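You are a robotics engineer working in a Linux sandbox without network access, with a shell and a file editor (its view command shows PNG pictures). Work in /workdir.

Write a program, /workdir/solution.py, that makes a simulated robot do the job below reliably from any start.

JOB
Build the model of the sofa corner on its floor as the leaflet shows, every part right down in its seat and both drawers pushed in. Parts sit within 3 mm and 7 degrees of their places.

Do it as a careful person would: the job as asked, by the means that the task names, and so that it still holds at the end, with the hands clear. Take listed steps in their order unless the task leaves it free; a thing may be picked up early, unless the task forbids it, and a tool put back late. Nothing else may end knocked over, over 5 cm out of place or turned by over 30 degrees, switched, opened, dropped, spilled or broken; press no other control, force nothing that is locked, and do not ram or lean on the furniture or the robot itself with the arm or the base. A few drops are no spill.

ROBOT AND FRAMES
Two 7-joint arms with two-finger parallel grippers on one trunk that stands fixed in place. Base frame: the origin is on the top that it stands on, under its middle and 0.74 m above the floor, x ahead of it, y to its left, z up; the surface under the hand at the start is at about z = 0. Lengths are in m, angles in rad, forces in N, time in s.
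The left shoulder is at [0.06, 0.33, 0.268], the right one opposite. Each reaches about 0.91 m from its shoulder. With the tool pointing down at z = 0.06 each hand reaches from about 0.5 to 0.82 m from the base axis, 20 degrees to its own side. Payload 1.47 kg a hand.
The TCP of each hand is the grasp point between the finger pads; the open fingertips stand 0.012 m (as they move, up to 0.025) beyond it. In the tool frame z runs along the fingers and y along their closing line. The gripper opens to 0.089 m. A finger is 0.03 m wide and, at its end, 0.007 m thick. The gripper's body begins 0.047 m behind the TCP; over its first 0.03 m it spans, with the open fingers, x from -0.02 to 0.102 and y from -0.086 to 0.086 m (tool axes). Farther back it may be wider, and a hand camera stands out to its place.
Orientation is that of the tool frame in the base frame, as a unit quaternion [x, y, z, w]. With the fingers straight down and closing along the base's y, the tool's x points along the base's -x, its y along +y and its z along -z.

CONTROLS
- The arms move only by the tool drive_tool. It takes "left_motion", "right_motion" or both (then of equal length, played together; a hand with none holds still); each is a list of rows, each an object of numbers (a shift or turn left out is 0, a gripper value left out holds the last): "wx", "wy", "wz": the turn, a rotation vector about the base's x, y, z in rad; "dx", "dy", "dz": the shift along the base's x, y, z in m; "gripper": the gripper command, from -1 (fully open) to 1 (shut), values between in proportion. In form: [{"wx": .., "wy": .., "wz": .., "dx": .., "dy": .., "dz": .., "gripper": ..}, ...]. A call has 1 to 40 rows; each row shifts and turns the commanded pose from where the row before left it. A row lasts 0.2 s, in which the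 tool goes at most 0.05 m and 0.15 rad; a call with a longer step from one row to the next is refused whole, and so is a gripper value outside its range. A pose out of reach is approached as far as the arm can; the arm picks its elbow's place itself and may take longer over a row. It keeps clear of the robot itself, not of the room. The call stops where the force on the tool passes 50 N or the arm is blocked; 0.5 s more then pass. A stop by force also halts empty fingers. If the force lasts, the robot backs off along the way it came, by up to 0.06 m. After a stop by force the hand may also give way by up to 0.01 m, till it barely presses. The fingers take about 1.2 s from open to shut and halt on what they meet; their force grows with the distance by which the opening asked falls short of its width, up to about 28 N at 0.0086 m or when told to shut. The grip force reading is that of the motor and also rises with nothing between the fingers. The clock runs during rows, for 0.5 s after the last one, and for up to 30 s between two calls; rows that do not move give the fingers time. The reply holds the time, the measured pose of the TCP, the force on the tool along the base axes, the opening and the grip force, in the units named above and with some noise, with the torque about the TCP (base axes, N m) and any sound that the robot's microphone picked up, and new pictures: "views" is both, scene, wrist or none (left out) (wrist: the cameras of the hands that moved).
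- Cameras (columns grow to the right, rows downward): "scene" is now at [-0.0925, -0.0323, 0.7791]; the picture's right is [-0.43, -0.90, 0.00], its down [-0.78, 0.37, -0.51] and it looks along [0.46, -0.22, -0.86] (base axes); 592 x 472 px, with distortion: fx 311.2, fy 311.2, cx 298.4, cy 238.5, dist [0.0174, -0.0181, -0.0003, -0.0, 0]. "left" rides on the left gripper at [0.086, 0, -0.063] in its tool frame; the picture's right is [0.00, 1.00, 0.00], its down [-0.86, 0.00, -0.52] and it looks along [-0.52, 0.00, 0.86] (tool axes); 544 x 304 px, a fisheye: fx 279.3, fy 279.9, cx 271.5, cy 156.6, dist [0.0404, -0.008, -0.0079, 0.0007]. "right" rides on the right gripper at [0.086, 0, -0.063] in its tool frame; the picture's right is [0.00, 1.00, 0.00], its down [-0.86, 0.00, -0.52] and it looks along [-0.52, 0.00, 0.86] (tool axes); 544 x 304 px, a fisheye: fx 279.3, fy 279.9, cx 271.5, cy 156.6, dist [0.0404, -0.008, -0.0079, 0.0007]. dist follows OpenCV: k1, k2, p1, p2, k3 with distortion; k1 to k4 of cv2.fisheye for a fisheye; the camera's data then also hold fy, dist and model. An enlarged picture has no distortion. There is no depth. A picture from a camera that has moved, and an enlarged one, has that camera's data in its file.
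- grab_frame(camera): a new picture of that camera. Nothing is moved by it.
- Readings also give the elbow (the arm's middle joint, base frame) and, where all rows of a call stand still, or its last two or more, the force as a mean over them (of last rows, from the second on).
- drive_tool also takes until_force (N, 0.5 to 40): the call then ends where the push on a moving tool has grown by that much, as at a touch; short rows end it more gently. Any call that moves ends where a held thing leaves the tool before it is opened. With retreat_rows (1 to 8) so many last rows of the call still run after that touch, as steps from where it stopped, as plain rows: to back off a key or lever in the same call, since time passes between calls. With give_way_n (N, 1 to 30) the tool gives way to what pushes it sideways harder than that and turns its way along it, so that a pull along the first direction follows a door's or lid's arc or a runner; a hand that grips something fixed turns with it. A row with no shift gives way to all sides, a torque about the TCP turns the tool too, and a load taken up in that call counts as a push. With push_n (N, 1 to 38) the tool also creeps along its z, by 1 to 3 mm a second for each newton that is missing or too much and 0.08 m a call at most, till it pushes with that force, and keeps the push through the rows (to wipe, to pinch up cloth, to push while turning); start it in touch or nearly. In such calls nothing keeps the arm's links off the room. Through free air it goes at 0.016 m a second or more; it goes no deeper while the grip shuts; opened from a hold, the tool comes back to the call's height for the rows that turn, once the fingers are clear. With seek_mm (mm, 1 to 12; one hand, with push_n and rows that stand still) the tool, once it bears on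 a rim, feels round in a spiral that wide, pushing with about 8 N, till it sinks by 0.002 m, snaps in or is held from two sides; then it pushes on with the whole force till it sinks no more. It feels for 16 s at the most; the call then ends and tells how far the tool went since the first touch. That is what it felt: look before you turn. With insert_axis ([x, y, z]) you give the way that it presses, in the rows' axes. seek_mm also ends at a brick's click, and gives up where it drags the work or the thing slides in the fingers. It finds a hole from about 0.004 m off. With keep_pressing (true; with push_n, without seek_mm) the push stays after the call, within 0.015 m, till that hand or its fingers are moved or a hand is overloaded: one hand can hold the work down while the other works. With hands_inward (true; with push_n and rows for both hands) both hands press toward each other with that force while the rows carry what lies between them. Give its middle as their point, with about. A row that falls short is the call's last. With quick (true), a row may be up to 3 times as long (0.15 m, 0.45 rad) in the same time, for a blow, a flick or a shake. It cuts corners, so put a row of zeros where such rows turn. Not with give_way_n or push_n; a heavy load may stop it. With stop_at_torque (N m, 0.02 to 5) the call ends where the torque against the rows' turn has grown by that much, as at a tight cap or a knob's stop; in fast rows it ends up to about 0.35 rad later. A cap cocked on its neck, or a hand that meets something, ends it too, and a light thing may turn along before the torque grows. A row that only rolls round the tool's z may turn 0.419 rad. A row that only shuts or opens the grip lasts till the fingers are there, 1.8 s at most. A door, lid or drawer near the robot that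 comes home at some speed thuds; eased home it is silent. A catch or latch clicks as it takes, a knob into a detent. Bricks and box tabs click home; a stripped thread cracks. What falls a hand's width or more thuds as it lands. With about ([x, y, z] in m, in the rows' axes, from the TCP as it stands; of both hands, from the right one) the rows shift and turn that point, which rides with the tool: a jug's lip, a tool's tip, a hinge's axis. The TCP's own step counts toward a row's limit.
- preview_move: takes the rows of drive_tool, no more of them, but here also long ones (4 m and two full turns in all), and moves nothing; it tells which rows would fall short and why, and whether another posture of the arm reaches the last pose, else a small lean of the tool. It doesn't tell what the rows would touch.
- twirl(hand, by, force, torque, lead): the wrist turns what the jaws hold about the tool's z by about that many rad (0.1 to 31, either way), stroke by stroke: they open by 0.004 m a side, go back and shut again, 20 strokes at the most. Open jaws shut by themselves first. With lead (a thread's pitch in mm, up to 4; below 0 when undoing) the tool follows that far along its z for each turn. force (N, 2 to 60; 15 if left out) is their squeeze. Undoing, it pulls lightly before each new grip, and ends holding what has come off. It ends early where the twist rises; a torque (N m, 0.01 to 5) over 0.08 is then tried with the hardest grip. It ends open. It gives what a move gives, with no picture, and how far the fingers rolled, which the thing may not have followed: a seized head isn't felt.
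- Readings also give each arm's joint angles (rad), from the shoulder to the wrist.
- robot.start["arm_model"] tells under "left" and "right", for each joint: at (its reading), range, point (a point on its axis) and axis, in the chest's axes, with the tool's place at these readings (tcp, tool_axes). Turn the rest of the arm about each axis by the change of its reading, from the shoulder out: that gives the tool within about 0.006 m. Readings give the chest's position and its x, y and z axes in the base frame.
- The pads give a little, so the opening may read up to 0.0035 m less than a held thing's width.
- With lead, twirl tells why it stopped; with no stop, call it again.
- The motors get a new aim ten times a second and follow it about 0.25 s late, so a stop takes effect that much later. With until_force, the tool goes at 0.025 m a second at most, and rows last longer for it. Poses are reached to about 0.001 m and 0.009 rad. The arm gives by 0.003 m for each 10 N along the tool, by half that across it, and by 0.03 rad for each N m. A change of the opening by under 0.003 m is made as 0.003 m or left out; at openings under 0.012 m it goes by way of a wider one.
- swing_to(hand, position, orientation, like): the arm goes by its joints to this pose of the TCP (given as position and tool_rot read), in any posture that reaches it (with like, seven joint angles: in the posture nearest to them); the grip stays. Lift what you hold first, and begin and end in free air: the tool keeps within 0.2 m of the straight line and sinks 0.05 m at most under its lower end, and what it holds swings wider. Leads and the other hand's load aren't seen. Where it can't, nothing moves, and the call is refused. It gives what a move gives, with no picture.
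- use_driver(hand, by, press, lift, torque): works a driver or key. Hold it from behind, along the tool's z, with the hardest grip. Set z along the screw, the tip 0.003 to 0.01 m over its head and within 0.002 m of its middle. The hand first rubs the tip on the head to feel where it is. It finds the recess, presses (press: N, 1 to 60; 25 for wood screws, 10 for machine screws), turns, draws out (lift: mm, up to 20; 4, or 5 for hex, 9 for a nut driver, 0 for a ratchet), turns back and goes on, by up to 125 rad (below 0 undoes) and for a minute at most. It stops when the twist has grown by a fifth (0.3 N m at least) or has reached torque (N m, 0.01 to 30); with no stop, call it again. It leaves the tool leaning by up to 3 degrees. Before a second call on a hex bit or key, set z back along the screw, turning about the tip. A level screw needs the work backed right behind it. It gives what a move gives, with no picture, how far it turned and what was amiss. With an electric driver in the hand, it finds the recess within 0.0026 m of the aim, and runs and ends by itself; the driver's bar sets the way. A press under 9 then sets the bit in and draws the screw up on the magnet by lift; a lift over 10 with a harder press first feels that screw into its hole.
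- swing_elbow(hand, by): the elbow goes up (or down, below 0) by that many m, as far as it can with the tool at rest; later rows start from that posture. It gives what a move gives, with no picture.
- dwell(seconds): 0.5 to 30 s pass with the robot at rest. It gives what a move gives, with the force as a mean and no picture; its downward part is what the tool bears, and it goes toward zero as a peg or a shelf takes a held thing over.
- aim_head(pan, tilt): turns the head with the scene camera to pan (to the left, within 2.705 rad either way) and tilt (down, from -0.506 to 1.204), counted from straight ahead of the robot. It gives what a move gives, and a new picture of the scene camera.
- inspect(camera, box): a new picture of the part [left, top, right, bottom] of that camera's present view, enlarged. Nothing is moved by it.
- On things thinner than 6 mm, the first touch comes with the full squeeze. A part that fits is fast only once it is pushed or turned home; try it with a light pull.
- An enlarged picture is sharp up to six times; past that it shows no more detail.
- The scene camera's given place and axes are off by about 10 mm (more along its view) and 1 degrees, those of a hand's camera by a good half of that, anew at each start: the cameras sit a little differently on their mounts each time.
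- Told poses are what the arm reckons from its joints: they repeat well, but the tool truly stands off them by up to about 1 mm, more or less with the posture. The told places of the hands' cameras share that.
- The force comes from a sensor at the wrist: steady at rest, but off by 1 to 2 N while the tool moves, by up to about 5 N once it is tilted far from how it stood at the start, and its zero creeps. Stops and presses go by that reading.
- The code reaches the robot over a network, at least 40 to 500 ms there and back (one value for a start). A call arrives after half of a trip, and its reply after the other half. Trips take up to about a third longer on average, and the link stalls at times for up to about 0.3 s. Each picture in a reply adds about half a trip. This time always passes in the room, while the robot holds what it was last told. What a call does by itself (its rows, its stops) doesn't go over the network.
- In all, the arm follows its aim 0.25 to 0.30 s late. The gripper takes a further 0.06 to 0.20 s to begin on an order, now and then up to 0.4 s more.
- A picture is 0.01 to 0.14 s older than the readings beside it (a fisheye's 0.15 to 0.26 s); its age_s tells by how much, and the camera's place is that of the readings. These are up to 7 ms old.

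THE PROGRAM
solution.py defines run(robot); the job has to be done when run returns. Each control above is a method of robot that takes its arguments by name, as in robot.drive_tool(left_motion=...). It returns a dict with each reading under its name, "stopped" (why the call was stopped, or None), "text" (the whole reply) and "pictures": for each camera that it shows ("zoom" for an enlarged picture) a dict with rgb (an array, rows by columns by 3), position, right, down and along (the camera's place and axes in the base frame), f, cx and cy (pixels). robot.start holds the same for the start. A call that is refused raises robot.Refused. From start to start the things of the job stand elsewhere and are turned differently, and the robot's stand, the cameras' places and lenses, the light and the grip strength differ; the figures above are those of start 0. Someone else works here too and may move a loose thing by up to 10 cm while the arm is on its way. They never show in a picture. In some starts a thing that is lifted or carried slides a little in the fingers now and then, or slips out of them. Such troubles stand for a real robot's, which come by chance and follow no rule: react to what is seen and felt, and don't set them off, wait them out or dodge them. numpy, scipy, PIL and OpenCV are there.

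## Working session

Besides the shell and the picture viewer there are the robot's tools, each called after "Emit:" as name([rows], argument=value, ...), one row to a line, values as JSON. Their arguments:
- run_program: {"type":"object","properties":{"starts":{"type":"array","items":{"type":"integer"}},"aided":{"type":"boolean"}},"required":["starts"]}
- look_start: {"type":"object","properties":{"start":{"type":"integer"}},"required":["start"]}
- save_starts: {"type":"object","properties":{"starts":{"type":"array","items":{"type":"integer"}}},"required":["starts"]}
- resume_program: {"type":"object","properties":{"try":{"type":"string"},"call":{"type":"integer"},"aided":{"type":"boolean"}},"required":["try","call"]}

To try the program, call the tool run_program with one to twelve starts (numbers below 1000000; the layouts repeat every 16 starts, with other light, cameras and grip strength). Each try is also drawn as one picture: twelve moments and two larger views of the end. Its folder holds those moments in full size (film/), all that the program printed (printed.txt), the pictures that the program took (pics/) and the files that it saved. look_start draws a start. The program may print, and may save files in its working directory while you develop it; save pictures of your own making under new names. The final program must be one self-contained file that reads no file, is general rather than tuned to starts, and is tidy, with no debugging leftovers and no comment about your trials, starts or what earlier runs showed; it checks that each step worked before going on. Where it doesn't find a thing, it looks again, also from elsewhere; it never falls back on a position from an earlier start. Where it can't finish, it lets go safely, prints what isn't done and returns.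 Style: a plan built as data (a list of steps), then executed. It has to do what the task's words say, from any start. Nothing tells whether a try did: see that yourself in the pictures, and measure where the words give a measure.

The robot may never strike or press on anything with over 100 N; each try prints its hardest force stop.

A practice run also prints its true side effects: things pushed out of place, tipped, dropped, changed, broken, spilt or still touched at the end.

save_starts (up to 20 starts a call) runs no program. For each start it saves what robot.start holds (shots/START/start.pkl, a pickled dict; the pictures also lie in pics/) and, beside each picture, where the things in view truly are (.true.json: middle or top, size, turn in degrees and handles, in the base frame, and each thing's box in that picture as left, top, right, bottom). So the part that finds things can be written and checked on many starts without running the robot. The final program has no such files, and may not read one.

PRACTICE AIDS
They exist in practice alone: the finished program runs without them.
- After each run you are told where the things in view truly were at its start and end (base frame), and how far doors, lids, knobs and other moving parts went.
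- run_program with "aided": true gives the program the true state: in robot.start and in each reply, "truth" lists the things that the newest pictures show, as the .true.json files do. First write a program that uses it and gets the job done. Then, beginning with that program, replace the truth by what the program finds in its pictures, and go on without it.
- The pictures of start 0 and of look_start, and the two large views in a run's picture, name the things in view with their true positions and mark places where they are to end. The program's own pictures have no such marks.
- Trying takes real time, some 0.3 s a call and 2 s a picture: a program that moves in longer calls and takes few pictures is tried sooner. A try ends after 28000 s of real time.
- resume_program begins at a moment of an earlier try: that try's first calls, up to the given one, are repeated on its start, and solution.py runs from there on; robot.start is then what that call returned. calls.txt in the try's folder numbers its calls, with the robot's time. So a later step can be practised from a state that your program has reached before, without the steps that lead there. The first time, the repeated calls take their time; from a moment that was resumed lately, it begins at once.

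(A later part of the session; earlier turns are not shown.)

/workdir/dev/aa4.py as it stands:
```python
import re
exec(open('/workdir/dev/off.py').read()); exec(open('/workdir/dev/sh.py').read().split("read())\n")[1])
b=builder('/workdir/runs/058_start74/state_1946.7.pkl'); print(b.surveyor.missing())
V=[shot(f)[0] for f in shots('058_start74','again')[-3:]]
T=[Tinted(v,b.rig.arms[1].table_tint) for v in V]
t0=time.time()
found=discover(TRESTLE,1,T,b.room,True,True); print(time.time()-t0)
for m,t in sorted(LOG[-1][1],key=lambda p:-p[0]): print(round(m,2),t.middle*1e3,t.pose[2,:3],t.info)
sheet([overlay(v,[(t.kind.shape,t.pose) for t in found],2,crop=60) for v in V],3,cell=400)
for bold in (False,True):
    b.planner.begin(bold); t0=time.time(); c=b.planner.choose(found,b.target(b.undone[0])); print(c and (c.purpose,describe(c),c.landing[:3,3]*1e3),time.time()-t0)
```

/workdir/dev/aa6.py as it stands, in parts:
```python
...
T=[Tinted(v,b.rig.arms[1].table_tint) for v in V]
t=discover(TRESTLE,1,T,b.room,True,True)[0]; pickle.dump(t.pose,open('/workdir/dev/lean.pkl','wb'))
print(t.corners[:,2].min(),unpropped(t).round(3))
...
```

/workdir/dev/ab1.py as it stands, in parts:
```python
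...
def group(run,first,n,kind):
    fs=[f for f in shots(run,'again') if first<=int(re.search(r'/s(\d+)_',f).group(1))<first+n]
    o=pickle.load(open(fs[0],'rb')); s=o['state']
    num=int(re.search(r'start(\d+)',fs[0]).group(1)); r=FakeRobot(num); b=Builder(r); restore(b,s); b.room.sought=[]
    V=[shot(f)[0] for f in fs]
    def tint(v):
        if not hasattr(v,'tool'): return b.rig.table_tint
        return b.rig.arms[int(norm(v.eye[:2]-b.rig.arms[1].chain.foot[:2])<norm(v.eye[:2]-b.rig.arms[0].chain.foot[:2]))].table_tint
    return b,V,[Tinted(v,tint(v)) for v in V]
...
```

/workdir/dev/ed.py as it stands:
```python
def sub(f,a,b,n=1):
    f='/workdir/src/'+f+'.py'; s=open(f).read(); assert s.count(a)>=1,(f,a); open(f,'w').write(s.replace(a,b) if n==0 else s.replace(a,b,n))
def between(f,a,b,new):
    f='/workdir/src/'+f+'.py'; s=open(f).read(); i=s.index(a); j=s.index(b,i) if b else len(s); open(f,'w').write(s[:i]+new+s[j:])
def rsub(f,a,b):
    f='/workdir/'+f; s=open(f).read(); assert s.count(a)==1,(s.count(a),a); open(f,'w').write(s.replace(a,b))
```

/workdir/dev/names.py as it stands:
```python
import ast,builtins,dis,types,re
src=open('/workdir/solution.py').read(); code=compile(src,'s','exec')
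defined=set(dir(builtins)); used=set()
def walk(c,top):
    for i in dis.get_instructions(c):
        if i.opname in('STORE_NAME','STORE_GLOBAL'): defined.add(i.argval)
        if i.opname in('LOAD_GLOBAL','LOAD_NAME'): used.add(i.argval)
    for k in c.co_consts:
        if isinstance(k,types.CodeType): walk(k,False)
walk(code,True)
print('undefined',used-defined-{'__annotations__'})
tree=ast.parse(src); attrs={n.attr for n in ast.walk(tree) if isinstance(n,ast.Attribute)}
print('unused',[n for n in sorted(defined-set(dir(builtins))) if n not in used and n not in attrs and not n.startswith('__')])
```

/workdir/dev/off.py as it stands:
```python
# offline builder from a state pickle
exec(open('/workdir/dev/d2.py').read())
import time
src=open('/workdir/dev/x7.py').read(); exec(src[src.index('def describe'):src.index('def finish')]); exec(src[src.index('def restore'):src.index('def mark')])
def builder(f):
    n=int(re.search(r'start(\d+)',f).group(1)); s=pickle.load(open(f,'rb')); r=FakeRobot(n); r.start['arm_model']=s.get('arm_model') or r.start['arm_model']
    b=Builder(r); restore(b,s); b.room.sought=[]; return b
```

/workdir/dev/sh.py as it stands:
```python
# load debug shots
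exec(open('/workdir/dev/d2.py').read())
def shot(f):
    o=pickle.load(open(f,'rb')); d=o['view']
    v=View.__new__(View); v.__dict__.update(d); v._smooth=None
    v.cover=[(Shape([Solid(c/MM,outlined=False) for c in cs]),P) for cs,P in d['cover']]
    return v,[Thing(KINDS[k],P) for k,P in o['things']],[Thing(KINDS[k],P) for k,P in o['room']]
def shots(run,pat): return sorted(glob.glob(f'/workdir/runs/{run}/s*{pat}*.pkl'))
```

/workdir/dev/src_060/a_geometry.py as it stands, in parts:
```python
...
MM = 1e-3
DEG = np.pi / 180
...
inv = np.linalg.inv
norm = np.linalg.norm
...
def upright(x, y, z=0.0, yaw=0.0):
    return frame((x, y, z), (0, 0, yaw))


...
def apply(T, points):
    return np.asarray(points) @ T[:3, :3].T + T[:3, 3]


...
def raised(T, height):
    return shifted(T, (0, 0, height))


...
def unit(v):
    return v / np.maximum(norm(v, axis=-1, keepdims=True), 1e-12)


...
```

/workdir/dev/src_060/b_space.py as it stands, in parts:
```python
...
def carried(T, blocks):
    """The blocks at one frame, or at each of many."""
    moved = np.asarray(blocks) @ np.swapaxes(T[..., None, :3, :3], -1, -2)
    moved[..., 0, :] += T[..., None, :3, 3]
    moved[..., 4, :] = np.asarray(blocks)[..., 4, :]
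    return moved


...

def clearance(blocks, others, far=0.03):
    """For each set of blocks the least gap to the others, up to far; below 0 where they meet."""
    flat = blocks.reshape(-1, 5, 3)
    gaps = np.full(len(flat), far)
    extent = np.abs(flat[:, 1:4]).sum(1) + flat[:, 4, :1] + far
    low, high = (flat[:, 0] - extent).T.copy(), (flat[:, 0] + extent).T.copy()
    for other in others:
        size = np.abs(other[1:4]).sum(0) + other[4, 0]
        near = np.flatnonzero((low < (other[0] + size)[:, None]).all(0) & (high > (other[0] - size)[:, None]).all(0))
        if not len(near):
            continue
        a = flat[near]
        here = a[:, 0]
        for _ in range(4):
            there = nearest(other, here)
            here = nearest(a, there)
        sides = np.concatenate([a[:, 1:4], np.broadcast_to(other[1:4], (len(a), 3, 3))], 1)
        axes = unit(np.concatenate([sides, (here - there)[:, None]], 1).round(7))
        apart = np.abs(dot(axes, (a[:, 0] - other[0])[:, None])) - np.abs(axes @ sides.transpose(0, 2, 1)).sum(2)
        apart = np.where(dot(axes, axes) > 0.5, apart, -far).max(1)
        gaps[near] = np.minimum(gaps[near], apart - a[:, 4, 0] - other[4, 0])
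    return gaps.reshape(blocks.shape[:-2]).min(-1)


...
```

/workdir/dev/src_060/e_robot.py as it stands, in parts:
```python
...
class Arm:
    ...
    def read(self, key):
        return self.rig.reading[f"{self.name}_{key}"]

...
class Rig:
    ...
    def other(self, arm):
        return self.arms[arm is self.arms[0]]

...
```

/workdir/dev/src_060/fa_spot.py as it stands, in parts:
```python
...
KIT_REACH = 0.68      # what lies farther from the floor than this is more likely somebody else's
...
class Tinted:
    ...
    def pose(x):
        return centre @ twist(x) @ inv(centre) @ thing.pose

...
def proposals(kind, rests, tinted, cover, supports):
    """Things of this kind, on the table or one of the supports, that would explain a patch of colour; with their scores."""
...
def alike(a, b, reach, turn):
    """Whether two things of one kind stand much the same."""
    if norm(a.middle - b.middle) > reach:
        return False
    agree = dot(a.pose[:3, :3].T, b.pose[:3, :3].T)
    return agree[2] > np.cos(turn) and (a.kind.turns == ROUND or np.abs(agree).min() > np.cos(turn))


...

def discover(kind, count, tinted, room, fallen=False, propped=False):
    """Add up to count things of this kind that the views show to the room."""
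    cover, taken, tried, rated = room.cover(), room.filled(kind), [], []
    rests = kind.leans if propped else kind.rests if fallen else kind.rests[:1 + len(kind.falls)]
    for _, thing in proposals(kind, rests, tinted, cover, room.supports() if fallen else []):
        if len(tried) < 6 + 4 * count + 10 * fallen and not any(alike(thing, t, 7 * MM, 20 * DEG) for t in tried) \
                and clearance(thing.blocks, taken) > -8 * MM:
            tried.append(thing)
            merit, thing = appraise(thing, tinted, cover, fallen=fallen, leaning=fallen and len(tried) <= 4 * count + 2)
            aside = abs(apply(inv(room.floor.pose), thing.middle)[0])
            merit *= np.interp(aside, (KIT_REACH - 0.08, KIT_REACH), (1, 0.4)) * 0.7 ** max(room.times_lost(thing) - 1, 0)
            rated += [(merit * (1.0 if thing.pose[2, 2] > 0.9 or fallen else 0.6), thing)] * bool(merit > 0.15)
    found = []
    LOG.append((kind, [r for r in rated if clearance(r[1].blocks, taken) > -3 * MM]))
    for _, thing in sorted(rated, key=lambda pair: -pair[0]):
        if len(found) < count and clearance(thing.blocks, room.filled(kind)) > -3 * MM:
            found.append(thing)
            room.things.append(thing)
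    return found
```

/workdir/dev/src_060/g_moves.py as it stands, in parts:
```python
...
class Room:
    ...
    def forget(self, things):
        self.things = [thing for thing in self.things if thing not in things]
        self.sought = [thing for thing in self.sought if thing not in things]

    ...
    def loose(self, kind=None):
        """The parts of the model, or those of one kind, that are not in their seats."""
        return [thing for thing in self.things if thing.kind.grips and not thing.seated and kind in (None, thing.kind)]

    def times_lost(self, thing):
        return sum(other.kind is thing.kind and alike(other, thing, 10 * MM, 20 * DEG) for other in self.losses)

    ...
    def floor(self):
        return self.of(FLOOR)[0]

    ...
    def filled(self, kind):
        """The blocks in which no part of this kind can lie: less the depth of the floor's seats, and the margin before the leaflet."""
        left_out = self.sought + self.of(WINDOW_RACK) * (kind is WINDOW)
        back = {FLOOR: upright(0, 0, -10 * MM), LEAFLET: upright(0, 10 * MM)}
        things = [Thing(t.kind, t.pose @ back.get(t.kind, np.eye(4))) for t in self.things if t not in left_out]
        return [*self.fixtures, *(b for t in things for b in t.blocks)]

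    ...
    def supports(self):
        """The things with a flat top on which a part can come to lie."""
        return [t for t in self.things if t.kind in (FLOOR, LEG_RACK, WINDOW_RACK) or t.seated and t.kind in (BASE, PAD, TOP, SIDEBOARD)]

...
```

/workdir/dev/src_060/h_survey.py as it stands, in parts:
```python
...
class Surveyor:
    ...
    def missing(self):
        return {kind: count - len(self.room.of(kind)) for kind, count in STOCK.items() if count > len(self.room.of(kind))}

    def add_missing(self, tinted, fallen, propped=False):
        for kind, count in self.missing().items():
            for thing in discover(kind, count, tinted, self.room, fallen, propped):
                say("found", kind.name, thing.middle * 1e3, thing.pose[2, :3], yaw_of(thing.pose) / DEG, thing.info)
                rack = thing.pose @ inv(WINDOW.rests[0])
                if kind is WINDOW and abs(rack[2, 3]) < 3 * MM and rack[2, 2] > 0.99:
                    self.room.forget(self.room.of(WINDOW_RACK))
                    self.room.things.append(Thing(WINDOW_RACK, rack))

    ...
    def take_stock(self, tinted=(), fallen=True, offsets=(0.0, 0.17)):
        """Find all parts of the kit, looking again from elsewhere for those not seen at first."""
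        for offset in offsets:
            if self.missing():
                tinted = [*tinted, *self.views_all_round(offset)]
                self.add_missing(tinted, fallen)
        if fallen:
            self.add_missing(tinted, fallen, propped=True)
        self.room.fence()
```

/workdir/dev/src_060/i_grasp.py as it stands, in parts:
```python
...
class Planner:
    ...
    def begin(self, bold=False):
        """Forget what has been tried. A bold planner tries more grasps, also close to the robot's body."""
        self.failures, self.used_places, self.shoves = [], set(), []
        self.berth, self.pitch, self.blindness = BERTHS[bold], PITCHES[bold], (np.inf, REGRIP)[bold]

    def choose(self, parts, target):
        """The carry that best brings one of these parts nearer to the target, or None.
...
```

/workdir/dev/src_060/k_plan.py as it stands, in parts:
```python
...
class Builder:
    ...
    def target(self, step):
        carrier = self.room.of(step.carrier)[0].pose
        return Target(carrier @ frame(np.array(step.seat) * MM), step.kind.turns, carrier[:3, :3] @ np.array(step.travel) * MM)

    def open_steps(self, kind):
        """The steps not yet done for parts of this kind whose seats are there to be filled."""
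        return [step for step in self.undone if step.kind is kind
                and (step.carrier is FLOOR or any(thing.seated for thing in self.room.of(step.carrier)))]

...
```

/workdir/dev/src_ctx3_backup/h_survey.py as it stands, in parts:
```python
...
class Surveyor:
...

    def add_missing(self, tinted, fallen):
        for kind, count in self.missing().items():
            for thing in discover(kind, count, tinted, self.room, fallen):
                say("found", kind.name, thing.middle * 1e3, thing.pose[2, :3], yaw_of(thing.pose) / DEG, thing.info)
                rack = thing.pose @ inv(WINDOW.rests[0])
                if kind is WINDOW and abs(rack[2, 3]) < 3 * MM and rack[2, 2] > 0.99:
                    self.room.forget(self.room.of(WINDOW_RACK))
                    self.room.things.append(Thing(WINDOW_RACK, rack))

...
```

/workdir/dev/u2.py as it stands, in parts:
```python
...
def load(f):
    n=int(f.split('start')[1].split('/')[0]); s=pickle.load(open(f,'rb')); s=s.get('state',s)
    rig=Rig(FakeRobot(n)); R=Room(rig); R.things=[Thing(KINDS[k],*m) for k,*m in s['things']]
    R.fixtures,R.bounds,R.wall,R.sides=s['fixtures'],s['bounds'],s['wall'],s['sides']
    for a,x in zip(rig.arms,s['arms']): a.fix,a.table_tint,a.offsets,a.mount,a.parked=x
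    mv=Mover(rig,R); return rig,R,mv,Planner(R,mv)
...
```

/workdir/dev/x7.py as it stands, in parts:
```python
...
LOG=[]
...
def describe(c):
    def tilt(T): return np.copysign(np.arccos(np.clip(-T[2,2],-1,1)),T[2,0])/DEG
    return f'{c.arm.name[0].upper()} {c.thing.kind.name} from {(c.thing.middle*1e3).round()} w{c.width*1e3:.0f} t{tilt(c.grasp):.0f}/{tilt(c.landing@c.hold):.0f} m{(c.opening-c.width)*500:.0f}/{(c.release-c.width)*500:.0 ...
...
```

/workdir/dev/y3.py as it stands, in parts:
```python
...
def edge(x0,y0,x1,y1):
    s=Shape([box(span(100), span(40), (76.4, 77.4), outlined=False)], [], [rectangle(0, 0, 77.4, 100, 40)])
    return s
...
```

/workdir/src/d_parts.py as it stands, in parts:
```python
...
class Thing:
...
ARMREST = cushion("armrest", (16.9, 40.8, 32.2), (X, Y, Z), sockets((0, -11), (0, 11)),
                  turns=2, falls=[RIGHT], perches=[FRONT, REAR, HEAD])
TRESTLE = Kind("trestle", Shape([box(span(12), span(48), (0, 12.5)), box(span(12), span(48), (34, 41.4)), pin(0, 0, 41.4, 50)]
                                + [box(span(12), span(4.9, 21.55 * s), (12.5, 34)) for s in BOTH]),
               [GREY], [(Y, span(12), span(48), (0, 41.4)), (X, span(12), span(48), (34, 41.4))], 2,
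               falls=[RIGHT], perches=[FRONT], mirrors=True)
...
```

View /workdir/pics/m.png

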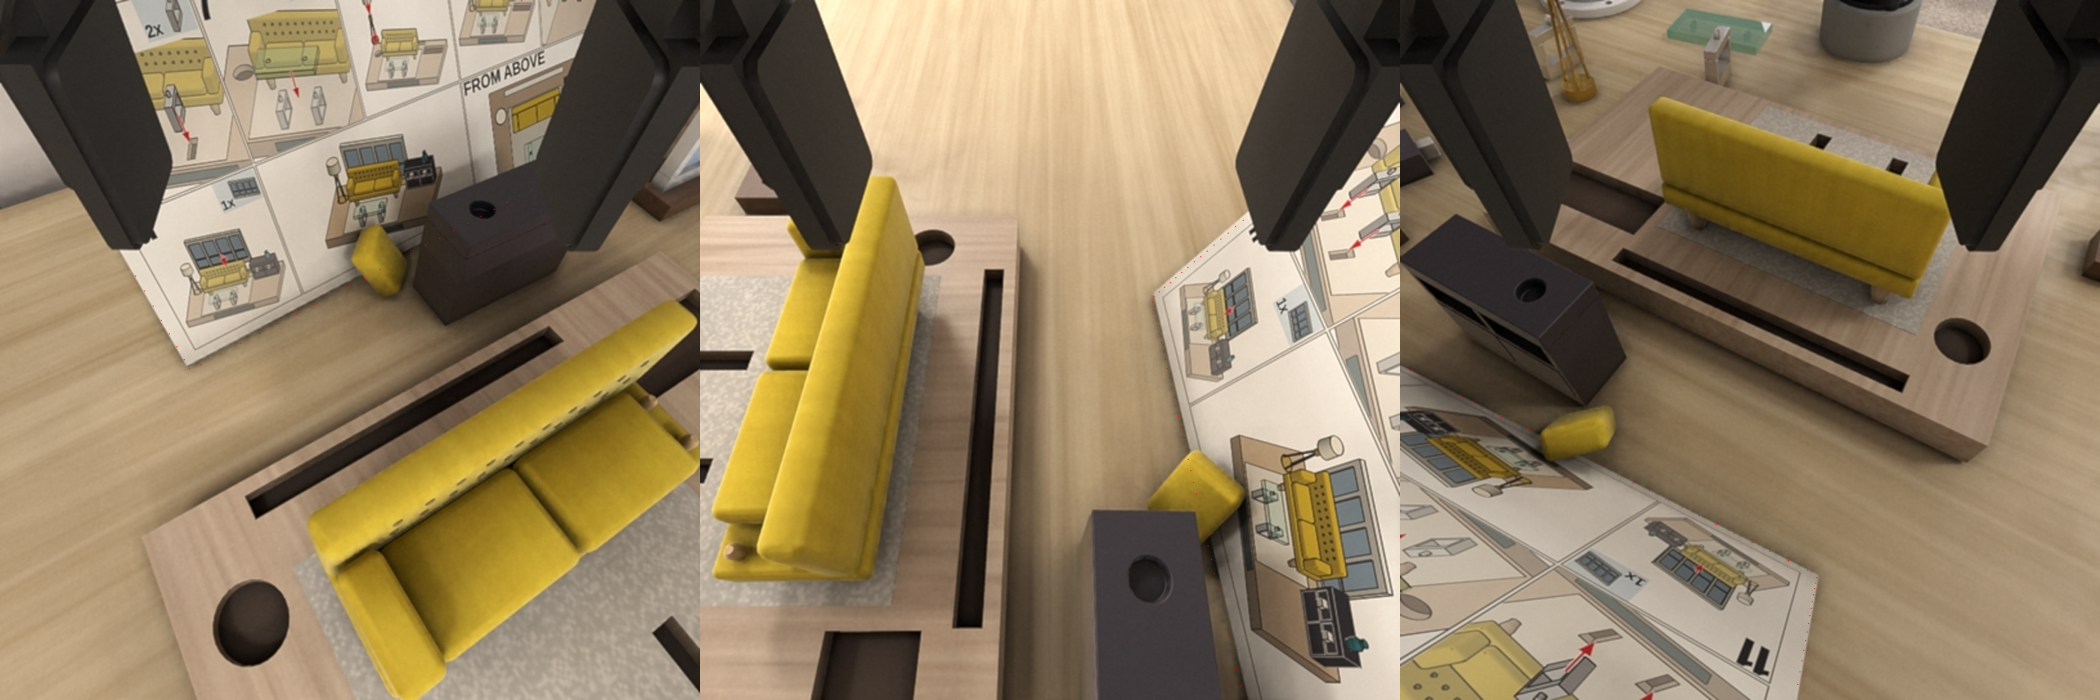

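```bash
cd /workdir && python - <<'EOF'
exec(open('/workdir/dev/ed.py').read())
sub('g_moves','LEAFLET: upright(0, 10 * MM)}','LEAFLET: upright(0, 15 * MM)}')
sub('fa_spot','''def discover(kind, count, tinted, room, fallen=False, propped=False):
    """Add up to count things of this kind that the views show to the room."""
    cover, taken, tried, rated = room.cover(), room.filled(kind), [], []
    rests = kind.leans if propped else kind.rests if fallen else kind.rests[:1 + len(kind.falls)]
    for _, thing in proposals(kind, rests, tinted, cover, room.supports() if fallen else []):
        if len(tried) < 6 + 4 * count + 10 * fallen and not any(alike(thing, t, 7 * MM, 20 * DEG) for t in tried) \\
                and clearance(thing.blocks, taken) > -8 * MM:
''','''def lifted_clear(thing, taken, most):
    """The thing raised by up to most, till it no longer lies deep in these blocks; or None."""
    rises = np.arange(0, most + 1 * MM, 4 * MM)
    clear = clearance(carried(np.array([raised(thing.pose, rise) for rise in rises]), thing.kind.blocks), taken) > -8 * MM
    return Thing(thing.kind, raised(thing.pose, rises[clear.argmax()])) if clear.any() else None


def discover(kind, count, tinted, room, fallen=False, propped=False):
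    """Add up to count things of this kind that the views show to the room."""
    cover, taken, tried, rated = room.cover(), room.filled(kind), [], []
    rests = kind.leans if propped else kind.rests if fallen else kind.rests[:1 + len(kind.falls)]
    for _, guess in proposals(kind, rests, tinted, cover, room.supports() if fallen else []):
        thing = lifted_clear(guess, taken, 12 * MM * fallen)
        if thing and len(tried) < 6 + 4 * count + 10 * fallen and not any(alike(thing, t, 7 * MM, 20 * DEG) for t in tried):
''')
EOF
cat > dev/ab4.py <<'EOF'
exec(open('/workdir/dev/ab1.py').read().split("if __name__")[0])
for run,first,kind in (('060_start106',125,TRESTLE),('060_start84',82,ARMREST)):
    b,V,T=group(run,first,3,kind)
    b.room.forget([t for t in b.room.loose(kind) if t.fallen])
    for propped in (True,False):
        t0=time.time(); found=discover(kind,1,T,b.room,True,propped); print(propped,time.time()-t0)
        for m,t in sorted(LOG[-1][1],key=lambda p:-p[0]): print(round(m,2),t.middle*1e3,t.pose[2,:3],t.info,t in found)
        if propped: b.room.forget(found)
    for bold in (False,True):
        b.planner.begin(bold); t0=time.time(); c=b.planner.choose(found,b.target(b.open_steps(kind)[0])); print(c and (c.purpose,describe(c),c.landing[:3,3]*1e3),time.time()-t0)
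EOF
python dev/ab4.py
```

```text
True 11.934654474258423
0.42 [ 261.36 -514.32   13.56] [-0.97  0.26 -0.02] ([0.61, 0.62, 0.48], 0.73) True
0.2 [ 260.18 -509.25   21.21] [-0.71 -0.71  0.  ] ([0.48, 0.68, 0.31], 0.55) False
0.15 [ 422.73 -478.95   37.21] [-0.71  0.71  0.  ] ([0.29], 0.62) False
0.15 [ 424.32 -530.79   37.21] [-0.71  0.71  0.  ] ([0.31], 0.6) False
False 12.35868239402771
0.68 [ 262.78 -510.28   13.01] [-0.97 -0.25  0.06] ([0.81, 0.79, 0.64], 0.9) True
0.16 [ 250.71 -523.42   30.26] [ 0.13  0.94 -0.33] ([0.33, 0.43, 0.39], 0.54) False
('set down', 'R trestle from [ 263. -510.   13.] w48 t44/-45 m9/9 h[-8, 0, 28] so14', array([430.,  60.,   0.])) 8.143835544586182
('set down', 'R trestle from [ 263. -510.   13.] w48 t44/-45 m9/9 h[-8, 0, 28] so14', array([430.,  60.,   0.])) 23.73084568977356
True 14.607948780059814
False 13.646520137786865
0.24 [335.03  38.92  90.35] [-1.  0.  0.] ([0.87], 0.6) True
0.22 [514.79  36.88  20.45] [-1.  0.  0.] ([0.56, 0.39, 0.84], 0.55) False
0.18 [513.27  37.2   20.4 ] [ 0. -1.  0.] ([0.78, 0.51, 0.64], 0.47) False
0.17 [513.13  37.09  20.4 ] [-0.  1. -0.] ([0.77, 0.51, 0.64], 0.47) False
('set down', 'L armrest from [335.  39.  90.] w32 t-60/30 m9/9 h[-11, -4, 16] so14', array([536.1, 300. ,  20.4])) 17.877388954162598
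('set down', 'L armrest from [335.  39.  90.] w32 t-60/30 m9/9 h[-11, -4, 16] so14', array([536.1, 300. ,  20.4])) 42.500837326049805
```

```bash
cd /workdir && cat > dev/ab5.py <<'EOF'
exec(open('/workdir/dev/ab1.py').read().split("if __name__")[0])
run,first,kind=('060_start84',82,ARMREST)
b,V,T=group(run,first,3,kind)
b.room.forget([t for t in b.room.loose(kind) if t.fallen])
taken=b.room.filled(kind)
u=Thing(kind,pickle.load(open('dev/lean84.pkl','rb'))); print('true',clearance(u.blocks,taken), [ (i,round(float(clearance(u.blocks,[x])),4)) for i,x in enumerate(taken) if clearance(u.blocks,[x])<0.01],len(b.room.fixtures))
_app=appraise
def appraise(t,*a,**k):
    m,u=_app(t,*a,**k); print('  ',(t.middle*1e3).round(),t.pose[2,:3].round(2),k['leaning'],'->',round(m,2),(u.middle*1e3).round(),u.pose[2,:3].round(2),getattr(u,'info',0),round(clearance(u.blocks,taken)*1e3,1)); return m,u
for propped in (True,False):
    found=discover(kind,1,T,b.room,True,propped); b.room.forget(found); print()
EOF
python dev/ab5.py
```

```text
true -0.011217356435864495 [(0, -0.0004), (7, 0.0087), (8, -0.0112), (23, 0.0063)] 6
   [517.  35.  27.] [-0.71  0.71  0.  ] True -> 0.81 [515.  37.  21.] [ 0.59  0.8  -0.01] ([0.8, 0.75, 0.85], 0.99) -11.2
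   [517.  35.  27.] [-0.71 -0.71  0.  ] True -> 0.81 [515.  37.  21.] [-0.59 -0.8  -0.02] ([0.8, 0.74, 0.85], 0.98) -11.2
   [519.  34.  23.] [-0.71  0.    0.71] True -> 0.34 [519.  37.  22.] [-0.62  0.23  0.75] ([0.56, 0.62, 0.61], 0.65) -11.8
   [519.  34.  23.] [-0.71  0.   -0.71] True -> 0.25 [519.  36.  23.] [0.71 0.   0.71] ([0.53, 0.59, 0.6], 0.56) -5.9
   [513.  40.  24.] [ 0.   -0.71  0.71] True -> 0.25 [517.  40.  26.] [ 0.11 -0.33  0.94] ([0.61, 0.48, 0.46], 0.59) -8.3
   [513.  40.  24.] [ 0.   -0.71 -0.71] True -> 0.32 [515.  37.  20.] [ 0.15 -0.33  0.93] ([0.75, 0.53, 0.47], 0.65) -12.4
   [521.  42.  27.] [-0.71  0.71  0.  ] False -> 0.1 [518.  40.  27.] [-0.71  0.71  0.  ] ([0.12, 0.38, 0.49], 0.44) -5.9
   [521.  42.  27.] [-0.71 -0.71  0.  ] False -> 0.1 [519.  40.  27.] [ 0.71 -0.71 -0.  ] ([0.12, 0.38, 0.49], 0.45) -5.9
   [518.  43.  23.] [-0.71  0.    0.71] False -> 0.15 [520.  35.  23.] [-0.71  0.    0.71] ([0.56, 0.62, 0.59], 0.43) -5.9
   [518.  43.  23.] [-0.71  0.   -0.71] False -> 0.23 [519.  36.  23.] [0.71 0.   0.71] ([0.54, 0.6, 0.64], 0.54) -5.9
   [515.  40.  28.] [ 0.   -0.71  0.71] False -> 0.08 [520.  42.  28.] [ 0.   -0.71  0.71] ([0.21, 0.41, 0.43], 0.39) -9.9
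   [515.  40.  28.] [ 0.   -0.71 -0.71] False -> 0.08 [520.  42.  28.] [ 0.   -0.71  0.71] ([0.21, 0.43, 0.42], 0.4) -9.9
   [517.  41.  32.] [ 0.   -0.71  0.71] False -> 0.08 [520.  33.  32.] [ 0.   -0.71  0.71] ([0.29, 0.2], 0.46) -5.9
   [517.  41.  32.] [ 0.   -0.71 -0.71] False -> 0.08 [522.  32.  32.] [ 0.   -0.71  0.71] ([0.33, 0.0], 0.52) -5.9
   [334.  41. 100.] [-0.71  0.71  0.  ] False -> 0.0 [334.  41. 100.] [-0.71  0.71  0.  ] 0 -1.9
   [334.  41. 100.] [-0.71 -0.71  0.  ] False -> 0.0 [334.  41. 100.] [-0.71 -0.71  0.  ] 0 -1.9
   [332.  35.  91.] [-0.71  0.    0.71] False -> 0.21 [335.  40.  91.] [ 0.71  0.   -0.71] ([0.9], 0.55) -7.8
   [332.  35.  91.] [-0.71  0.   -0.71] False -> 0.22 [335.  40.  91.] [0.71 0.   0.71] ([0.88], 0.58) -7.8
   [328.  54. 106.] [ 0.   -0.71  0.71] False -> 0.03 [327.  60. 106.] [ 0.   -0.71  0.71] ([-0.01, 0.33, 0.0], 0.36) -1.9
   [328.  54. 106.] [ 0.   -0.71 -0.71] False -> 0.03 [327.  60. 106.] [ 0.   -0.71  0.71] ([-0.01, 0.32, 0.0], 0.36) -1.9

   [518.  34.  20.] [0. 0. 1.] True -> 0.33 [518.  35.  18.] [0.19 0.01 0.98] ([0.82, 0.52, 0.44], 0.67) -10.4
   [518.  34.  20.] [-0.  0. -1.] True -> 0.19 [524.  35.  18.] [ 0.15 -0.03  0.99] ([0.55, 0.52, 0.0], 0.6) -11.8
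   [515.  36.  20.] [0. 1. 0.] True -> 0.17 [513.  37.  20.] [-0.  1. -0.] ([0.77, 0.51, 0.64], 0.47) -1.4
   [515.  36.  20.] [ 0. -1.  0.] True -> 0.18 [513.  37.  20.] [ 0. -1.  0.] ([0.78, 0.51, 0.64], 0.47) -1.6
   [519.  40.  20.] [0. 1. 0.] True -> 0.47 [517.  39.  19.] [ 0.38  0.93 -0.  ] ([0.61, 0.65, 0.81], 0.75) -10.8
   [519.  40.  20.] [ 0. -1.  0.] True -> 0.46 [517.  39.  19.] [-0.38 -0.93 -0.  ] ([0.61, 0.65, 0.81], 0.74) -10.8
   [519.  40.  20.] [-1.  0.  0.] False -> 0.22 [515.  37.  20.] [-1.  0.  0.] ([0.56, 0.39, 0.84], 0.55) -2.2
   [518.  42.  20.] [0. 0. 1.] False -> 0.14 [520.  36.  20.] [0. 0. 1.] ([0.63, 0.59, 0.42], 0.43) -8.0
   [518.  42.  20.] [-0.  0. -1.] False -> 0.09 [524.  35.  20.] [0. 0. 1.] ([0.51, 0.49, 0.0], 0.43) -10.7
   [516.  34.  16.] [0. 0. 1.] False -> 0.09 [522.  38.  16.] [0. 0. 1.] ([0.23, 0.38, 0.44], 0.42) -12.0
   [516.  34.  16.] [-0.  0. -1.] False -> 0.1 [523.  39.  16.] [0. 0. 1.] ([0.22, 0.28, 0.44], 0.47) -12.0
   [514.  30.  12.] [-1.  0.  0.] False -> 0.09 [518.  30.  12.] [-1.  0.  0.] ([0.62, 0.55, 0.0], 0.4) -8.0
   [334.  53. 102.] [0. 1. 0.] False -> 0.07 [339.  48. 102.] [0. 1. 0.] ([0.0, 0.52], 0.41) -2.0
   [334.  53. 102.] [ 0. -1.  0.] False -> 0.07 [340.  48. 102.] [-0. -1. -0.] ([0.0, 0.53], 0.42) -2.7
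   [331.  34.  92.] [0. 0. 1.] False -> 0.11 [335.  40.  92.] [0. 0. 1.] ([0.0], 0.8) -5.9
   [331.  34.  92.] [-0.  0. -1.] False -> 0.11 [335.  40.  92.] [0. 0. 1.] ([0.0], 0.8) -5.9
   [332.  40.  90.] [-1.  0.  0.] False -> 0.24 [335.  39.  90.] [-1.  0.  0.] ([0.87], 0.6) -1.8
   [334.  42.  96.] [0. 1. 0.] False -> 0.0 [334.  42.  96.] [0. 1. 0.] 0 -5.9
   [334.  42.  96.] [ 0. -1.  0.] False -> 0.0 [334.  42.  96.] [ 0. -1.  0.] 0 -5.9
   [331.  47.  98.] [0. 0. 1.] False -> 0.06 [337.  51.  98.] [0. 0. 1.] ([0.0], 0.59) -3.6
```

```bash
cd /workdir && python - <<'EOF'
exec(open('/workdir/dev/ed.py').read())
sub('g_moves','LEAFLET: upright(0, 15 * MM)}','LEAFLET: upright(0, 10 * MM)}')
sub('b_space','''def clearance(blocks, others, far=0.03):
    """For each set of blocks the least gap to the others, up to far; below 0 where they meet."""
''','''def clearance(blocks, others, far=0.03, exact=False):
    """For each set of blocks the least gap to the others, up to far; below 0 where they meet.

    Where two edges cross closely, the gap comes out too small unless exact is set.
    """
''')
sub('b_space','''        axes = unit(np.concatenate([sides, (here - there)[:, None]], 1).round(7))
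''','''        crossings = [np.cross(a[:, 1:4], side) for side in other[1:4]] if exact else []
        axes = unit(np.concatenate([sides, (here - there)[:, None], *crossings], 1).round(7))
''')
s=open('/workdir/src/fa_spot.py').read()
s=s[:s.index('def lifted_clear')]+'''def lifted_clear(thing, taken, most):
    """The thing raised by up to most, till it no longer lies deep in these blocks; or None."""
    poses = np.array([raised(thing.pose, rise) for rise in np.arange(0, most + 1 * MM, 4 * MM)])
    clear = clearance(carried(poses, thing.kind.blocks), taken, exact=True) > -8 * MM
    return Thing(thing.kind, poses[clear.argmax()]) if clear.any() else None


def has_room(thing, room):
    return clearance(thing.blocks, room.filled(thing.kind), exact=True) > -3 * MM


def candidates(kind, count, rests, tinted, room, fallen):
    """Things of this kind that the views may show in about one of these poses, each with its merit."""
    cover, taken, tried, rated = room.cover(), room.filled(kind), [], []
    for _, guess in proposals(kind, rests, tinted, cover, room.supports() if fallen else []):
        thing = lifted_clear(guess, taken, 12 * MM * fallen)
        if thing and len(tried) < 6 + 4 * count + 10 * fallen and not any(alike(thing, t, 7 * MM, 20 * DEG) for t in tried):
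            tried.append(thing)
            merit, thing = appraise(thing, tinted, cover, fallen=fallen, leaning=fallen and len(tried) <= 4 * count + 2)
            aside = abs(apply(inv(room.floor.pose), thing.middle)[0])
            merit *= np.interp(aside, (KIT_REACH - 0.08, KIT_REACH), (1, 0.4)) * 0.7 ** max(room.times_lost(thing) - 1, 0)
            rated += [(merit * (1.0 if thing.pose[2, 2] > 0.9 or fallen else 0.6), thing)] * bool(merit > 0.15 and has_room(thing, room))
    return rated


def discover(kind, count, tinted, room, fallen=False):
    """Add up to count things of this kind that the views show to the room. Fallen ones may also be propped up on an edge."""
    rated = candidates(kind, count, kind.rests if fallen else kind.rests[:1 + len(kind.falls)], tinted, room, fallen)
    if fallen and not any(merit > 0.55 for merit, _ in rated):
        rated += [(merit, thing) for merit, thing in candidates(kind, count, kind.leans, tinted, room, fallen) if merit > 0.35]
    found = []
    LOG.append((kind, rated))
    for _, thing in sorted(rated, key=lambda pair: -pair[0]):
        if len(found) < count and has_room(thing, room):
            found.append(thing)
            room.things.append(thing)
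    return found
'''
open('/workdir/src/fa_spot.py','w').write(s)
sub('h_survey','def add_missing(self, tinted, fallen, propped=False):','def add_missing(self, tinted, fallen):')
sub('h_survey','self.room, fallen, propped):','self.room, fallen):')
sub('h_survey','''        if fallen:
            self.add_missing(tinted, fallen, propped=True)
''','')
EOF
cat > dev/ab4.py <<'EOF'
exec(open('/workdir/dev/ab1.py').read().split("if __name__")[0])
for run,first,kind in (('060_start106',125,TRESTLE),('060_start84',82,ARMREST)):
    b,V,T=group(run,first,3,kind)
    b.room.forget([t for t in b.room.loose(kind) if t.fallen])
    t0=time.time(); found=discover(kind,1,T,b.room,True); print(time.time()-t0)
    for m,t in sorted(LOG[-1][1],key=lambda p:-p[0]): print(round(m,2),t.middle*1e3,t.pose[2,:3],t.info,t in found)
    for bold in (False,True):
        b.planner.begin(bold); t0=time.time(); c=b.planner.choose(found,b.target(b.open_steps(kind)[0])); print(c and (c.purpose,describe(c),c.landing[:3,3]*1e3),time.time()-t0)
EOF
sed -i 's/b.room,True,True)/b.room,True)/' dev/aa4.py dev/aa6.py
(python dev/ab4.py > /tmp/o1 2>&1 &  python dev/aa4.py > /tmp/o2 2>&1; wait); cat /tmp/o1 /tmp/o2
```

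```text
12.419528245925903
0.68 [ 262.78 -510.28   13.01] [-0.97 -0.25  0.06] ([0.81, 0.79, 0.64], 0.9) True
0.16 [ 250.71 -523.42   30.26] [ 0.13  0.94 -0.33] ([0.33, 0.43, 0.39], 0.54) False
('set down', 'R trestle from [ 263. -510.   13.] w48 t44/-45 m9/9 h[-8, 0, 28] so14', array([430.,  60.,   0.])) 7.870034694671631
('set down', 'R trestle from [ 263. -510.   13.] w48 t44/-45 m9/9 h[-8, 0, 28] so14', array([430.,  60.,   0.])) 19.687083959579468
21.958539724349976
0.24 [335.03  38.92  90.35] [-1.  0.  0.] ([0.87], 0.6) True
('set down', 'L armrest from [335.  39.  90.] w32 t-60/30 m9/9 h[-11, -4, 16] so14', array([536.1, 300. ,  20.4])) 16.1886625289917
('set down', 'L armrest from [335.  39.  90.] w32 t-60/30 m9/9 h[-11, -4, 16] so14', array([536.1, 300. ,  20.4])) 44.21657967567444
{Kind(name='trestle', shape=<__main__.Shape object at 0x7fa99a608e20>, colours=[(-0.07, -0.14, 0.1)], grips=[(1, (-6.0, 6.0), (-24.0, 24.0), (0, 41.4)), (0, (-6.0, 6.0), (-24.0, 24.0), (34, 41.4))], turns=2, falls=[(1, 0, 0)], perches=[(0, -1, 0)], mirrors=True, seated_shape=<__main__.Shape object at 0x7fa99a608e20>): 1}
26.309680700302124
0.42 [ 173.78 -352.57   19.71] [-0.77 -0.63 -0.02] ([0.24, 0.56, 0.49], 0.83)
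('shove', 'R trestle from [ 174. -353.   20.] w0 t-37/-37 m0/0 h[-23, -12, 37] so0', array([ 178.75, -467.07,   20.12])) 7.159316301345825
('shove', 'R trestle from [ 174. -353.   20.] w0 t-37/-37 m0/0 h[-23, -12, 37] so0', array([ 178.75, -467.07,   20.12])) 16.25052809715271
```

```bash
cd /workdir && python - <<'EOF'
exec(open('/workdir/dev/ed.py').read())
sub('g_moves','LEAFLET: upright(0, 10 * MM)}','LEAFLET: upright(0, 15 * MM)}')
EOF
sed -i "s/(('060_start106',125,TRESTLE),/(/; s/ARMREST)):/ARMREST),):/" dev/ab4.py; python dev/ab4.py
```

```text
26.49089217185974
0.81 [514.66  36.75  21.22] [ 0.59  0.8  -0.01] ([0.8, 0.74, 0.85], 0.98) True
0.81 [514.67  36.74  21.22] [-0.59 -0.8  -0.01] ([0.8, 0.74, 0.85], 0.98) False
0.24 [335.03  38.92  90.35] [-1.  0.  0.] ([0.87], 0.6) False
0.22 [514.79  36.88  20.45] [-1.  0.  0.] ([0.56, 0.39, 0.84], 0.55) False
0.18 [513.27  37.2   20.4 ] [ 0. -1.  0.] ([0.78, 0.51, 0.64], 0.47) False
0.17 [513.13  37.09  20.4 ] [-0.  1. -0.] ([0.77, 0.51, 0.64], 0.47) False
('shove', 'L armrest from [515.  37.  21.] w0 t-20/-20 m0/0 h[3, 30, 22] so0', array([480.9 ,  55.21,  21.43])) 17.746198654174805
('shove', 'L armrest from [515.  37.  21.] w0 t-20/-20 m0/0 h[3, 30, 22] so0', array([480.9 ,  55.21,  21.43])) 40.434741258621216
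```

```bash
cd /workdir && cat dev/x13.py; cat dev/build.py; ls runs/060_start84/state_11*.pkl runs/060_start84/state_12*.pkl runs/060_start106/state_17*.pkl runs/060_start106/state_20*.pkl; grep -n -E " 1177\.[56]| 1206\.2" runs/060_start84/calls.txt | cut -c1-150; grep -n -E " 1754\.2| 2014\.4" runs/060_start106/calls.txt | cut -c1-150
```

```text
# do only the first COUNT undone steps, then stop
def build(b):
    b.get_ready()
    for _ in range(COUNT):
        if not b.undone: break
        step=b.undone[0]; b.planner.begin()
        while b.undone[:1]==[step]: b.attempt(step)
Builder.build=build
# usage: build.py [extra files or state pickles...]  -> solution.py = src/*.py + extras
import sys,glob,base64,zlib
txt=''.join(open(f).read() for f in sorted(glob.glob('/workdir/src/*.py')))
for f in sys.argv[1:]:
    if f.endswith('.pkl'):
        import pickle,re,json
        n=int(re.search(r'start(\d+)',f).group(1)); s=pickle.load(open(f,'rb'))
        s['arm_model']=s.get('arm_model') or pickle.load(open(f'/workdir/shots/{n%16}/start.pkl','rb'))['arm_model']
        txt+='\n\nSTATE='+repr(base64.b64encode(zlib.compress(pickle.dumps(s))))+'\n'
        t=f.split('state_')[1][:-4]; print('call',[l.split()[0] for l in open(f.split('state_')[0]+'calls.txt') if l.split()[1]==t])
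    elif '=' in f: txt+='\n'+f+'\n'
    else: txt+='\n\n'+open(f).read()
open('/workdir/solution.py','w').write(txt); print(len(txt.splitlines()),'lines')
runs/060_start106/state_1727.2.pkl
runs/060_start106/state_2014.4.pkl
runs/060_start106/state_205.1.pkl
runs/060_start106/state_2076.1.pkl
runs/060_start84/state_1127.5.pkl
runs/060_start84/state_1158.2.pkl
runs/060_start84/state_1206.2.pkl
runs/060_start84/state_1277.3.pkl
737:737 1177.6 s drive_tool
755:755 1206.2 s drive_tool
868:868 1754.2 s drive_tool
1012:1012 2014.4 s drive_tool
```

```bash
cd /workdir && python dev/build.py dev/x7.py dev/x13.py COUNT=1 runs/060_start84/state_1206.2.pkl
```

```text
call ['755']
2832 lines
```

Emit:
resume_program(try="060_start84", call=755)

```text
start 84: the program ran to its end; ended at 1388 s after 92 calls; force stops 0; side effects: none; picture: runs/061_start84/film.png
truly, at the start (base frame, m): model sofa leg middle [0.425, 0.297, 0.02], turned 161.0 degrees; model sofa leg middle [0.332, 0.465, 0.02], turned -76.0 degrees; model sofa leg middle [0.435, 0.361, 0.02], turned -34.0 degrees; model sofa leg middle [0.161, 0.322, 0.02], turned -122.0 degrees; model sofa base middle [0.317, 0.351, 0.012], turned -103.0 degrees; model seat pad middle [0.206, 0.516, 0.007], turned 77.0 degrees; model armrest middle [0.289, 0.507, 0.016], turned 122.0 degrees; model seat pad middle [0.133, 0.204, 0.007], turned -151.0 degrees; model armrest middle [0.473, 0.118, 0.016], turned 160.0 degrees; model sofa back middle [0.508, 0.452, 0.025], turned 88.0 degrees; model table trestle middle [0.153, -0.095, 0.025], turned -75.0 degrees; model table trestle middle [0.208, -0.25, 0.025], turned -94.0 degrees; model table top middle [0.069, -0.144, 0.005], turned 99.0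 degrees; model lamp stand middle [0.234, -0.205, 0.056], turned -166.0 degrees; model lampshade middle [0.361, -0.447, 0.014], turned -4.0 degrees; model sideboard middle [0.477, -0.032, 0.039], turned 89.0 degrees
truly, at the end (base frame, m): model sofa leg middle [0.357, 0.146, 0.04], turned 135.0 degrees; model sofa leg middle [0.364, 0.451, 0.006], turned 48.0 degrees; model sofa leg middle [0.323, 0.146, 0.039], turned -64.0 degrees; model sofa leg middle [0.357, 0.014, 0.039], turned 178.0 degrees; model sofa base middle [0.341, 0.08, 0.064], turned -90.0 degrees; model seat pad middle [0.333, 0.112, 0.075], turned 91.0 degrees; model armrest middle [0.333, 0.155, 0.084], turned 91.0 degrees; model seat pad middle [0.133, 0.056, 0.007], turned 66.0 degrees; model armrest middle [0.474, 0.08, 0.021], turned 139.0 degrees; model sofa back middle [0.502, 0.447, 0.008], turned 91.0 degrees; model table trestle middle [0.153, -0.095, 0.025], turned -75.0 degrees; model table trestle middle [0.208, -0.25, 0.025], turned -94.0 degrees; model table top middle [0.069, -0.144, 0.005], turned 99.0 degrees; model lamp stand middle [0.234, -0.205, 0.056], turned -166.0 degrees; model lampshade middle [0.361, -0.447, 0.014], turned -4.0 degrees; model sideboard middle [0.477, -0.032, 0.039], turned 89.0 degrees
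right armrest: the armrest is not where it was seen.
sofa back: it needs a closer look.
right seat pad: it needs a closer look.
339 s
Not done: right seat pad, sofa back, right armrest, left trestle, right trestle, table top, lamp stand, lampshade, sideboard, vase, left drawer, right drawer, window.
```

```bash
cd /workdir && cat > dev/ab6.py <<'EOF'
# regression of discover on stored close views: old (dev/src_060) against new
import sys,os
exec(open('/workdir/dev/ab1.py').read().split("if __name__")[0])
part,parts=int(sys.argv[1]),int(sys.argv[2])
old=open('/workdir/dev/src_060/fa_spot.py').read(); exec(old[old.index('def discover'):].replace('def discover','def old_discover'))
groups=[]
for run in sorted(glob.glob('/workdir/runs/0[3-6]*_start*')):
    fs=sorted(glob.glob(run+'/s*_again*.pkl')); ns=[int(re.search(r'/s(\d+)_',f).group(1)) for f in fs]
    k=0; seen=collections.Counter()
    while k<len(fs):
        j=k
        while j+1<len(fs) and ns[j+1]==ns[j]+1: j+=1
        name=re.search(r'_again([a-z]*)_',fs[k]).group(1); seen[name]+=1
        if j-k==2 and seen[name]<=2 and name: groups.append((os.path.basename(run),ns[k],name))
        k=j+1
print(len(groups),'groups',flush=True)
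names={k.replace(' ',''):v for k,v in KINDS.items()}
rng=np.random.default_rng(0); order=rng.permutation(len(groups))
T0=time.time()
for g in order[part::parts]:
    if time.time()-T0>float(sys.argv[3]): break
    run,first,name=groups[g]; kind=names[name]
    try: b,V,T=group(run,first,3,kind)
    except Exception as e: continue
    last=[t for t in b.room.things[-3:] if t.kind is kind and not t.seated]
    b.room.forget(last[-1:])
    if kind not in b.surveyor.missing(): continue
    res=[]
    for fn in (old_discover,discover):
        t0=time.time(); found=fn(kind,1,T,b.room,True); b.room.forget(found)
        res.append((found[0],[m for m,t in LOG[-1][1] if t is found[0]][0],time.time()-t0) if found else (None,0,time.time()-t0))
    (a,ma,ta),(c,mc,tc)=res
    same=(a is None and c is None) or (a is not None and c is not None and norm(a.middle-c.middle)<0.003 and abs(a.pose[2,:3]@c.pose[2,:3])>0.98)
    d=lambda t:None if t is None else ((t.middle*1e3).round().astype(int).tolist(),t.pose[2,:3].round(2).tolist(),t.info)
    print('same' if same else 'DIFF',run,first,name,f'{ma:.2f} {mc:.2f} {ta:.0f}s {tc:.0f}s',*(() if same else (d(a),d(c))),flush=True)
EOF
(OMP_NUM_THREADS=1 OPENBLAS_NUM_THREADS=1 python dev/ab6.py 0 2 1100 > /tmp/r0 2>&1 & OMP_NUM_THREADS=1 OPENBLAS_NUM_THREADS=1 python dev/ab6.py 1 2 1100 > /tmp/r1 2>&1; wait); cat /tmp/r0 /tmp/r1 | grep -c same; grep -hv same /tmp/r0 /tmp/r1
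```

```text
Still running in the background as job /tmp/bash_jobs.1000/f27a2d18917f (pid 18972).
```

```bash
cat /tmp/bash_jobs.1000/f27a2d18917f/stdout | cut -c1-260; cat /tmp/r0 /tmp/r1 | grep same | awk '{print $5,$6,$7,$8}' | sort | tr '\n' ';'
```

```text
90
253 groups
DIFF 060_start84 11 leg 0.32 0.49 2s 4s ([216, 673, 6], [-0.0, 0.99, 0.11], ([0.53], 0.73)) ([227, 657, 15], [-0.71, 0.0, -0.71], ([0.49], 0.92))
DIFF 060_start82 75 armrest 0.26 0.36 11s 22s ([334, -228, 98], [0.0, 0.0, 1.0], ([0.83, 0.41], 0.63)) ([334, -228, 98], [0.29, 0.06, 0.96], ([0.83, 0.43], 0.72))
DIFF 045_start44 145 back 0.21 0.46 15s 56s ([285, -50, 152], [-1.0, 0.0, -0.0], ([0.31], 0.7)) ([370, 58, 95], [-0.01, 0.36, 0.93], ([0.69, 0.42, 0.72], 0.78))
DIFF 060_start84 423 sideboard 0.00 0.71 6s 43s None ([507, -55, 40], [0.0, 0.75, 0.66], ([0.66, 0.67, 0.49], 0.95))
253 groups
DIFF 060_start84 82 armrest 0.42 0.81 9s 22s ([343, 41, 98], [0.0, 0.0, 1.0], ([0.93], 0.79)) ([515, 37, 21], [0.59, 0.8, -0.01], ([0.8, 0.74, 0.85], 0.98))
0.00 0.00 10s 16s;0.00 0.00 10s 17s;0.00 0.00 10s 17s;0.00 0.00 11s 16s;0.00 0.00 11s 17s;0.00 0.00 11s 19s;0.00 0.00 11s 25s;0.00 0.00 12s 15s;0.00 0.00 12s 20s;0.00 0.00 13s 24s;0.00 0.00 4s 13s;0.00 0.00 7s 22s;0.00 0.00 7s 37s;0.00 0.00 9s 39s;0.15 0.15 1s 8s;0.18 0.18 12s 31s;0.19 0.19 7s 21s;0.20 0.20 7s 20s;0.21 0.21 10s 22s;0.23 0.23 3s 12s;0.25 0.25 6s 15s;0.27 0.27 13s 27s;0.27 0.27 5s 14s;0.30 0.30 4s 11s;0.31 0.31 7s 16s;0.32 0.32 9s 18s;0.35 0.35 5s 15s;0.35 0.35 7s 15s;0.39 0.50 9s 27s;0.41 0.41 10s 17s;0.45 0.45 10s 26s;0.45 0.45 2s 7s;0.45 0.45 8s 19s;0.49 0.49 13s 25s;0.50 0.50 13s 31s;0.51 0.51 7s 16s;0.51 0.51 8s 22s;0.53 0.53 7s 17s;0.54 0.54 10s 23s;0.55 0.55 2s 14s;0.58 0.58 8s 8s;0.59 0.59 5s 6s;0.59 0.59 7s 7s;0.60 0.60 10s 12s;0.62 0.62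 5s 5s;0.64 0.64 10s 11s;0.64 0.64 10s 11s;0.64 0.64 12s 15s;0.64 0.64 3s 3s;0.64 0.64 3s 3s;0.66 0.66 0s 0s;0.66 0.66 14s 14s;0.67 0.67 9s 7s;0.68 0.68 8s 8s;0.68 0.68 9s 8s;0.68 0.68 9s 9s;0.69 0.69 13s 12s;0.69 0.69 9s 9s;0.70 0.70 12s 10s;0.70 0.70 12s 12s;0.70 0.70 4s 5s;0.70 0.70 6s 7s;0.70 0.70 9s 9s;0.71 0.71 17s 17s;0.71 0.71 19s 18s;0.71 0.71 3s 3s;0.72 0.72 5s 7s;0.72 0.72 8s 8s;0.73 0.73 8s 8s;0.74 0.74 10s 11s;0.74 0.74 16s 16s;0.74 0.74 6s 7s;0.74 0.74 7s 7s;0.75 0.75 10s 10s;0.75 0.75 7s 9s;0.76 0.76 7s 6s;0.77 0.77 13s 16s;0.77 0.77 3s 3s;0.77 0.77 7s 9s;0.77 0.77 9s 10s;0.78 0.78 15s 14s;0.78 0.78 5s 6s;0.79 0.79 9s 9s;0.80 0.80 19s 17s;0.80 0.80 8s 8s;0.81 0.81 8s 7s;0.82 0.82 10s 11s;0.82 0.82 11s 11s;0.82 0.82 9s 11s;0.82 0.82 9s 6s;
```

```bash
cd /workdir && python dev/clean.py && python dev/names.py && python dev/build.py dev/x7.py dev/x10.py
```

```text
attributes never read set()
functions never used {'run', '__post_init__'}
2697 lines; longest 150
undefined set()
unused ['run']
2859 lines
```

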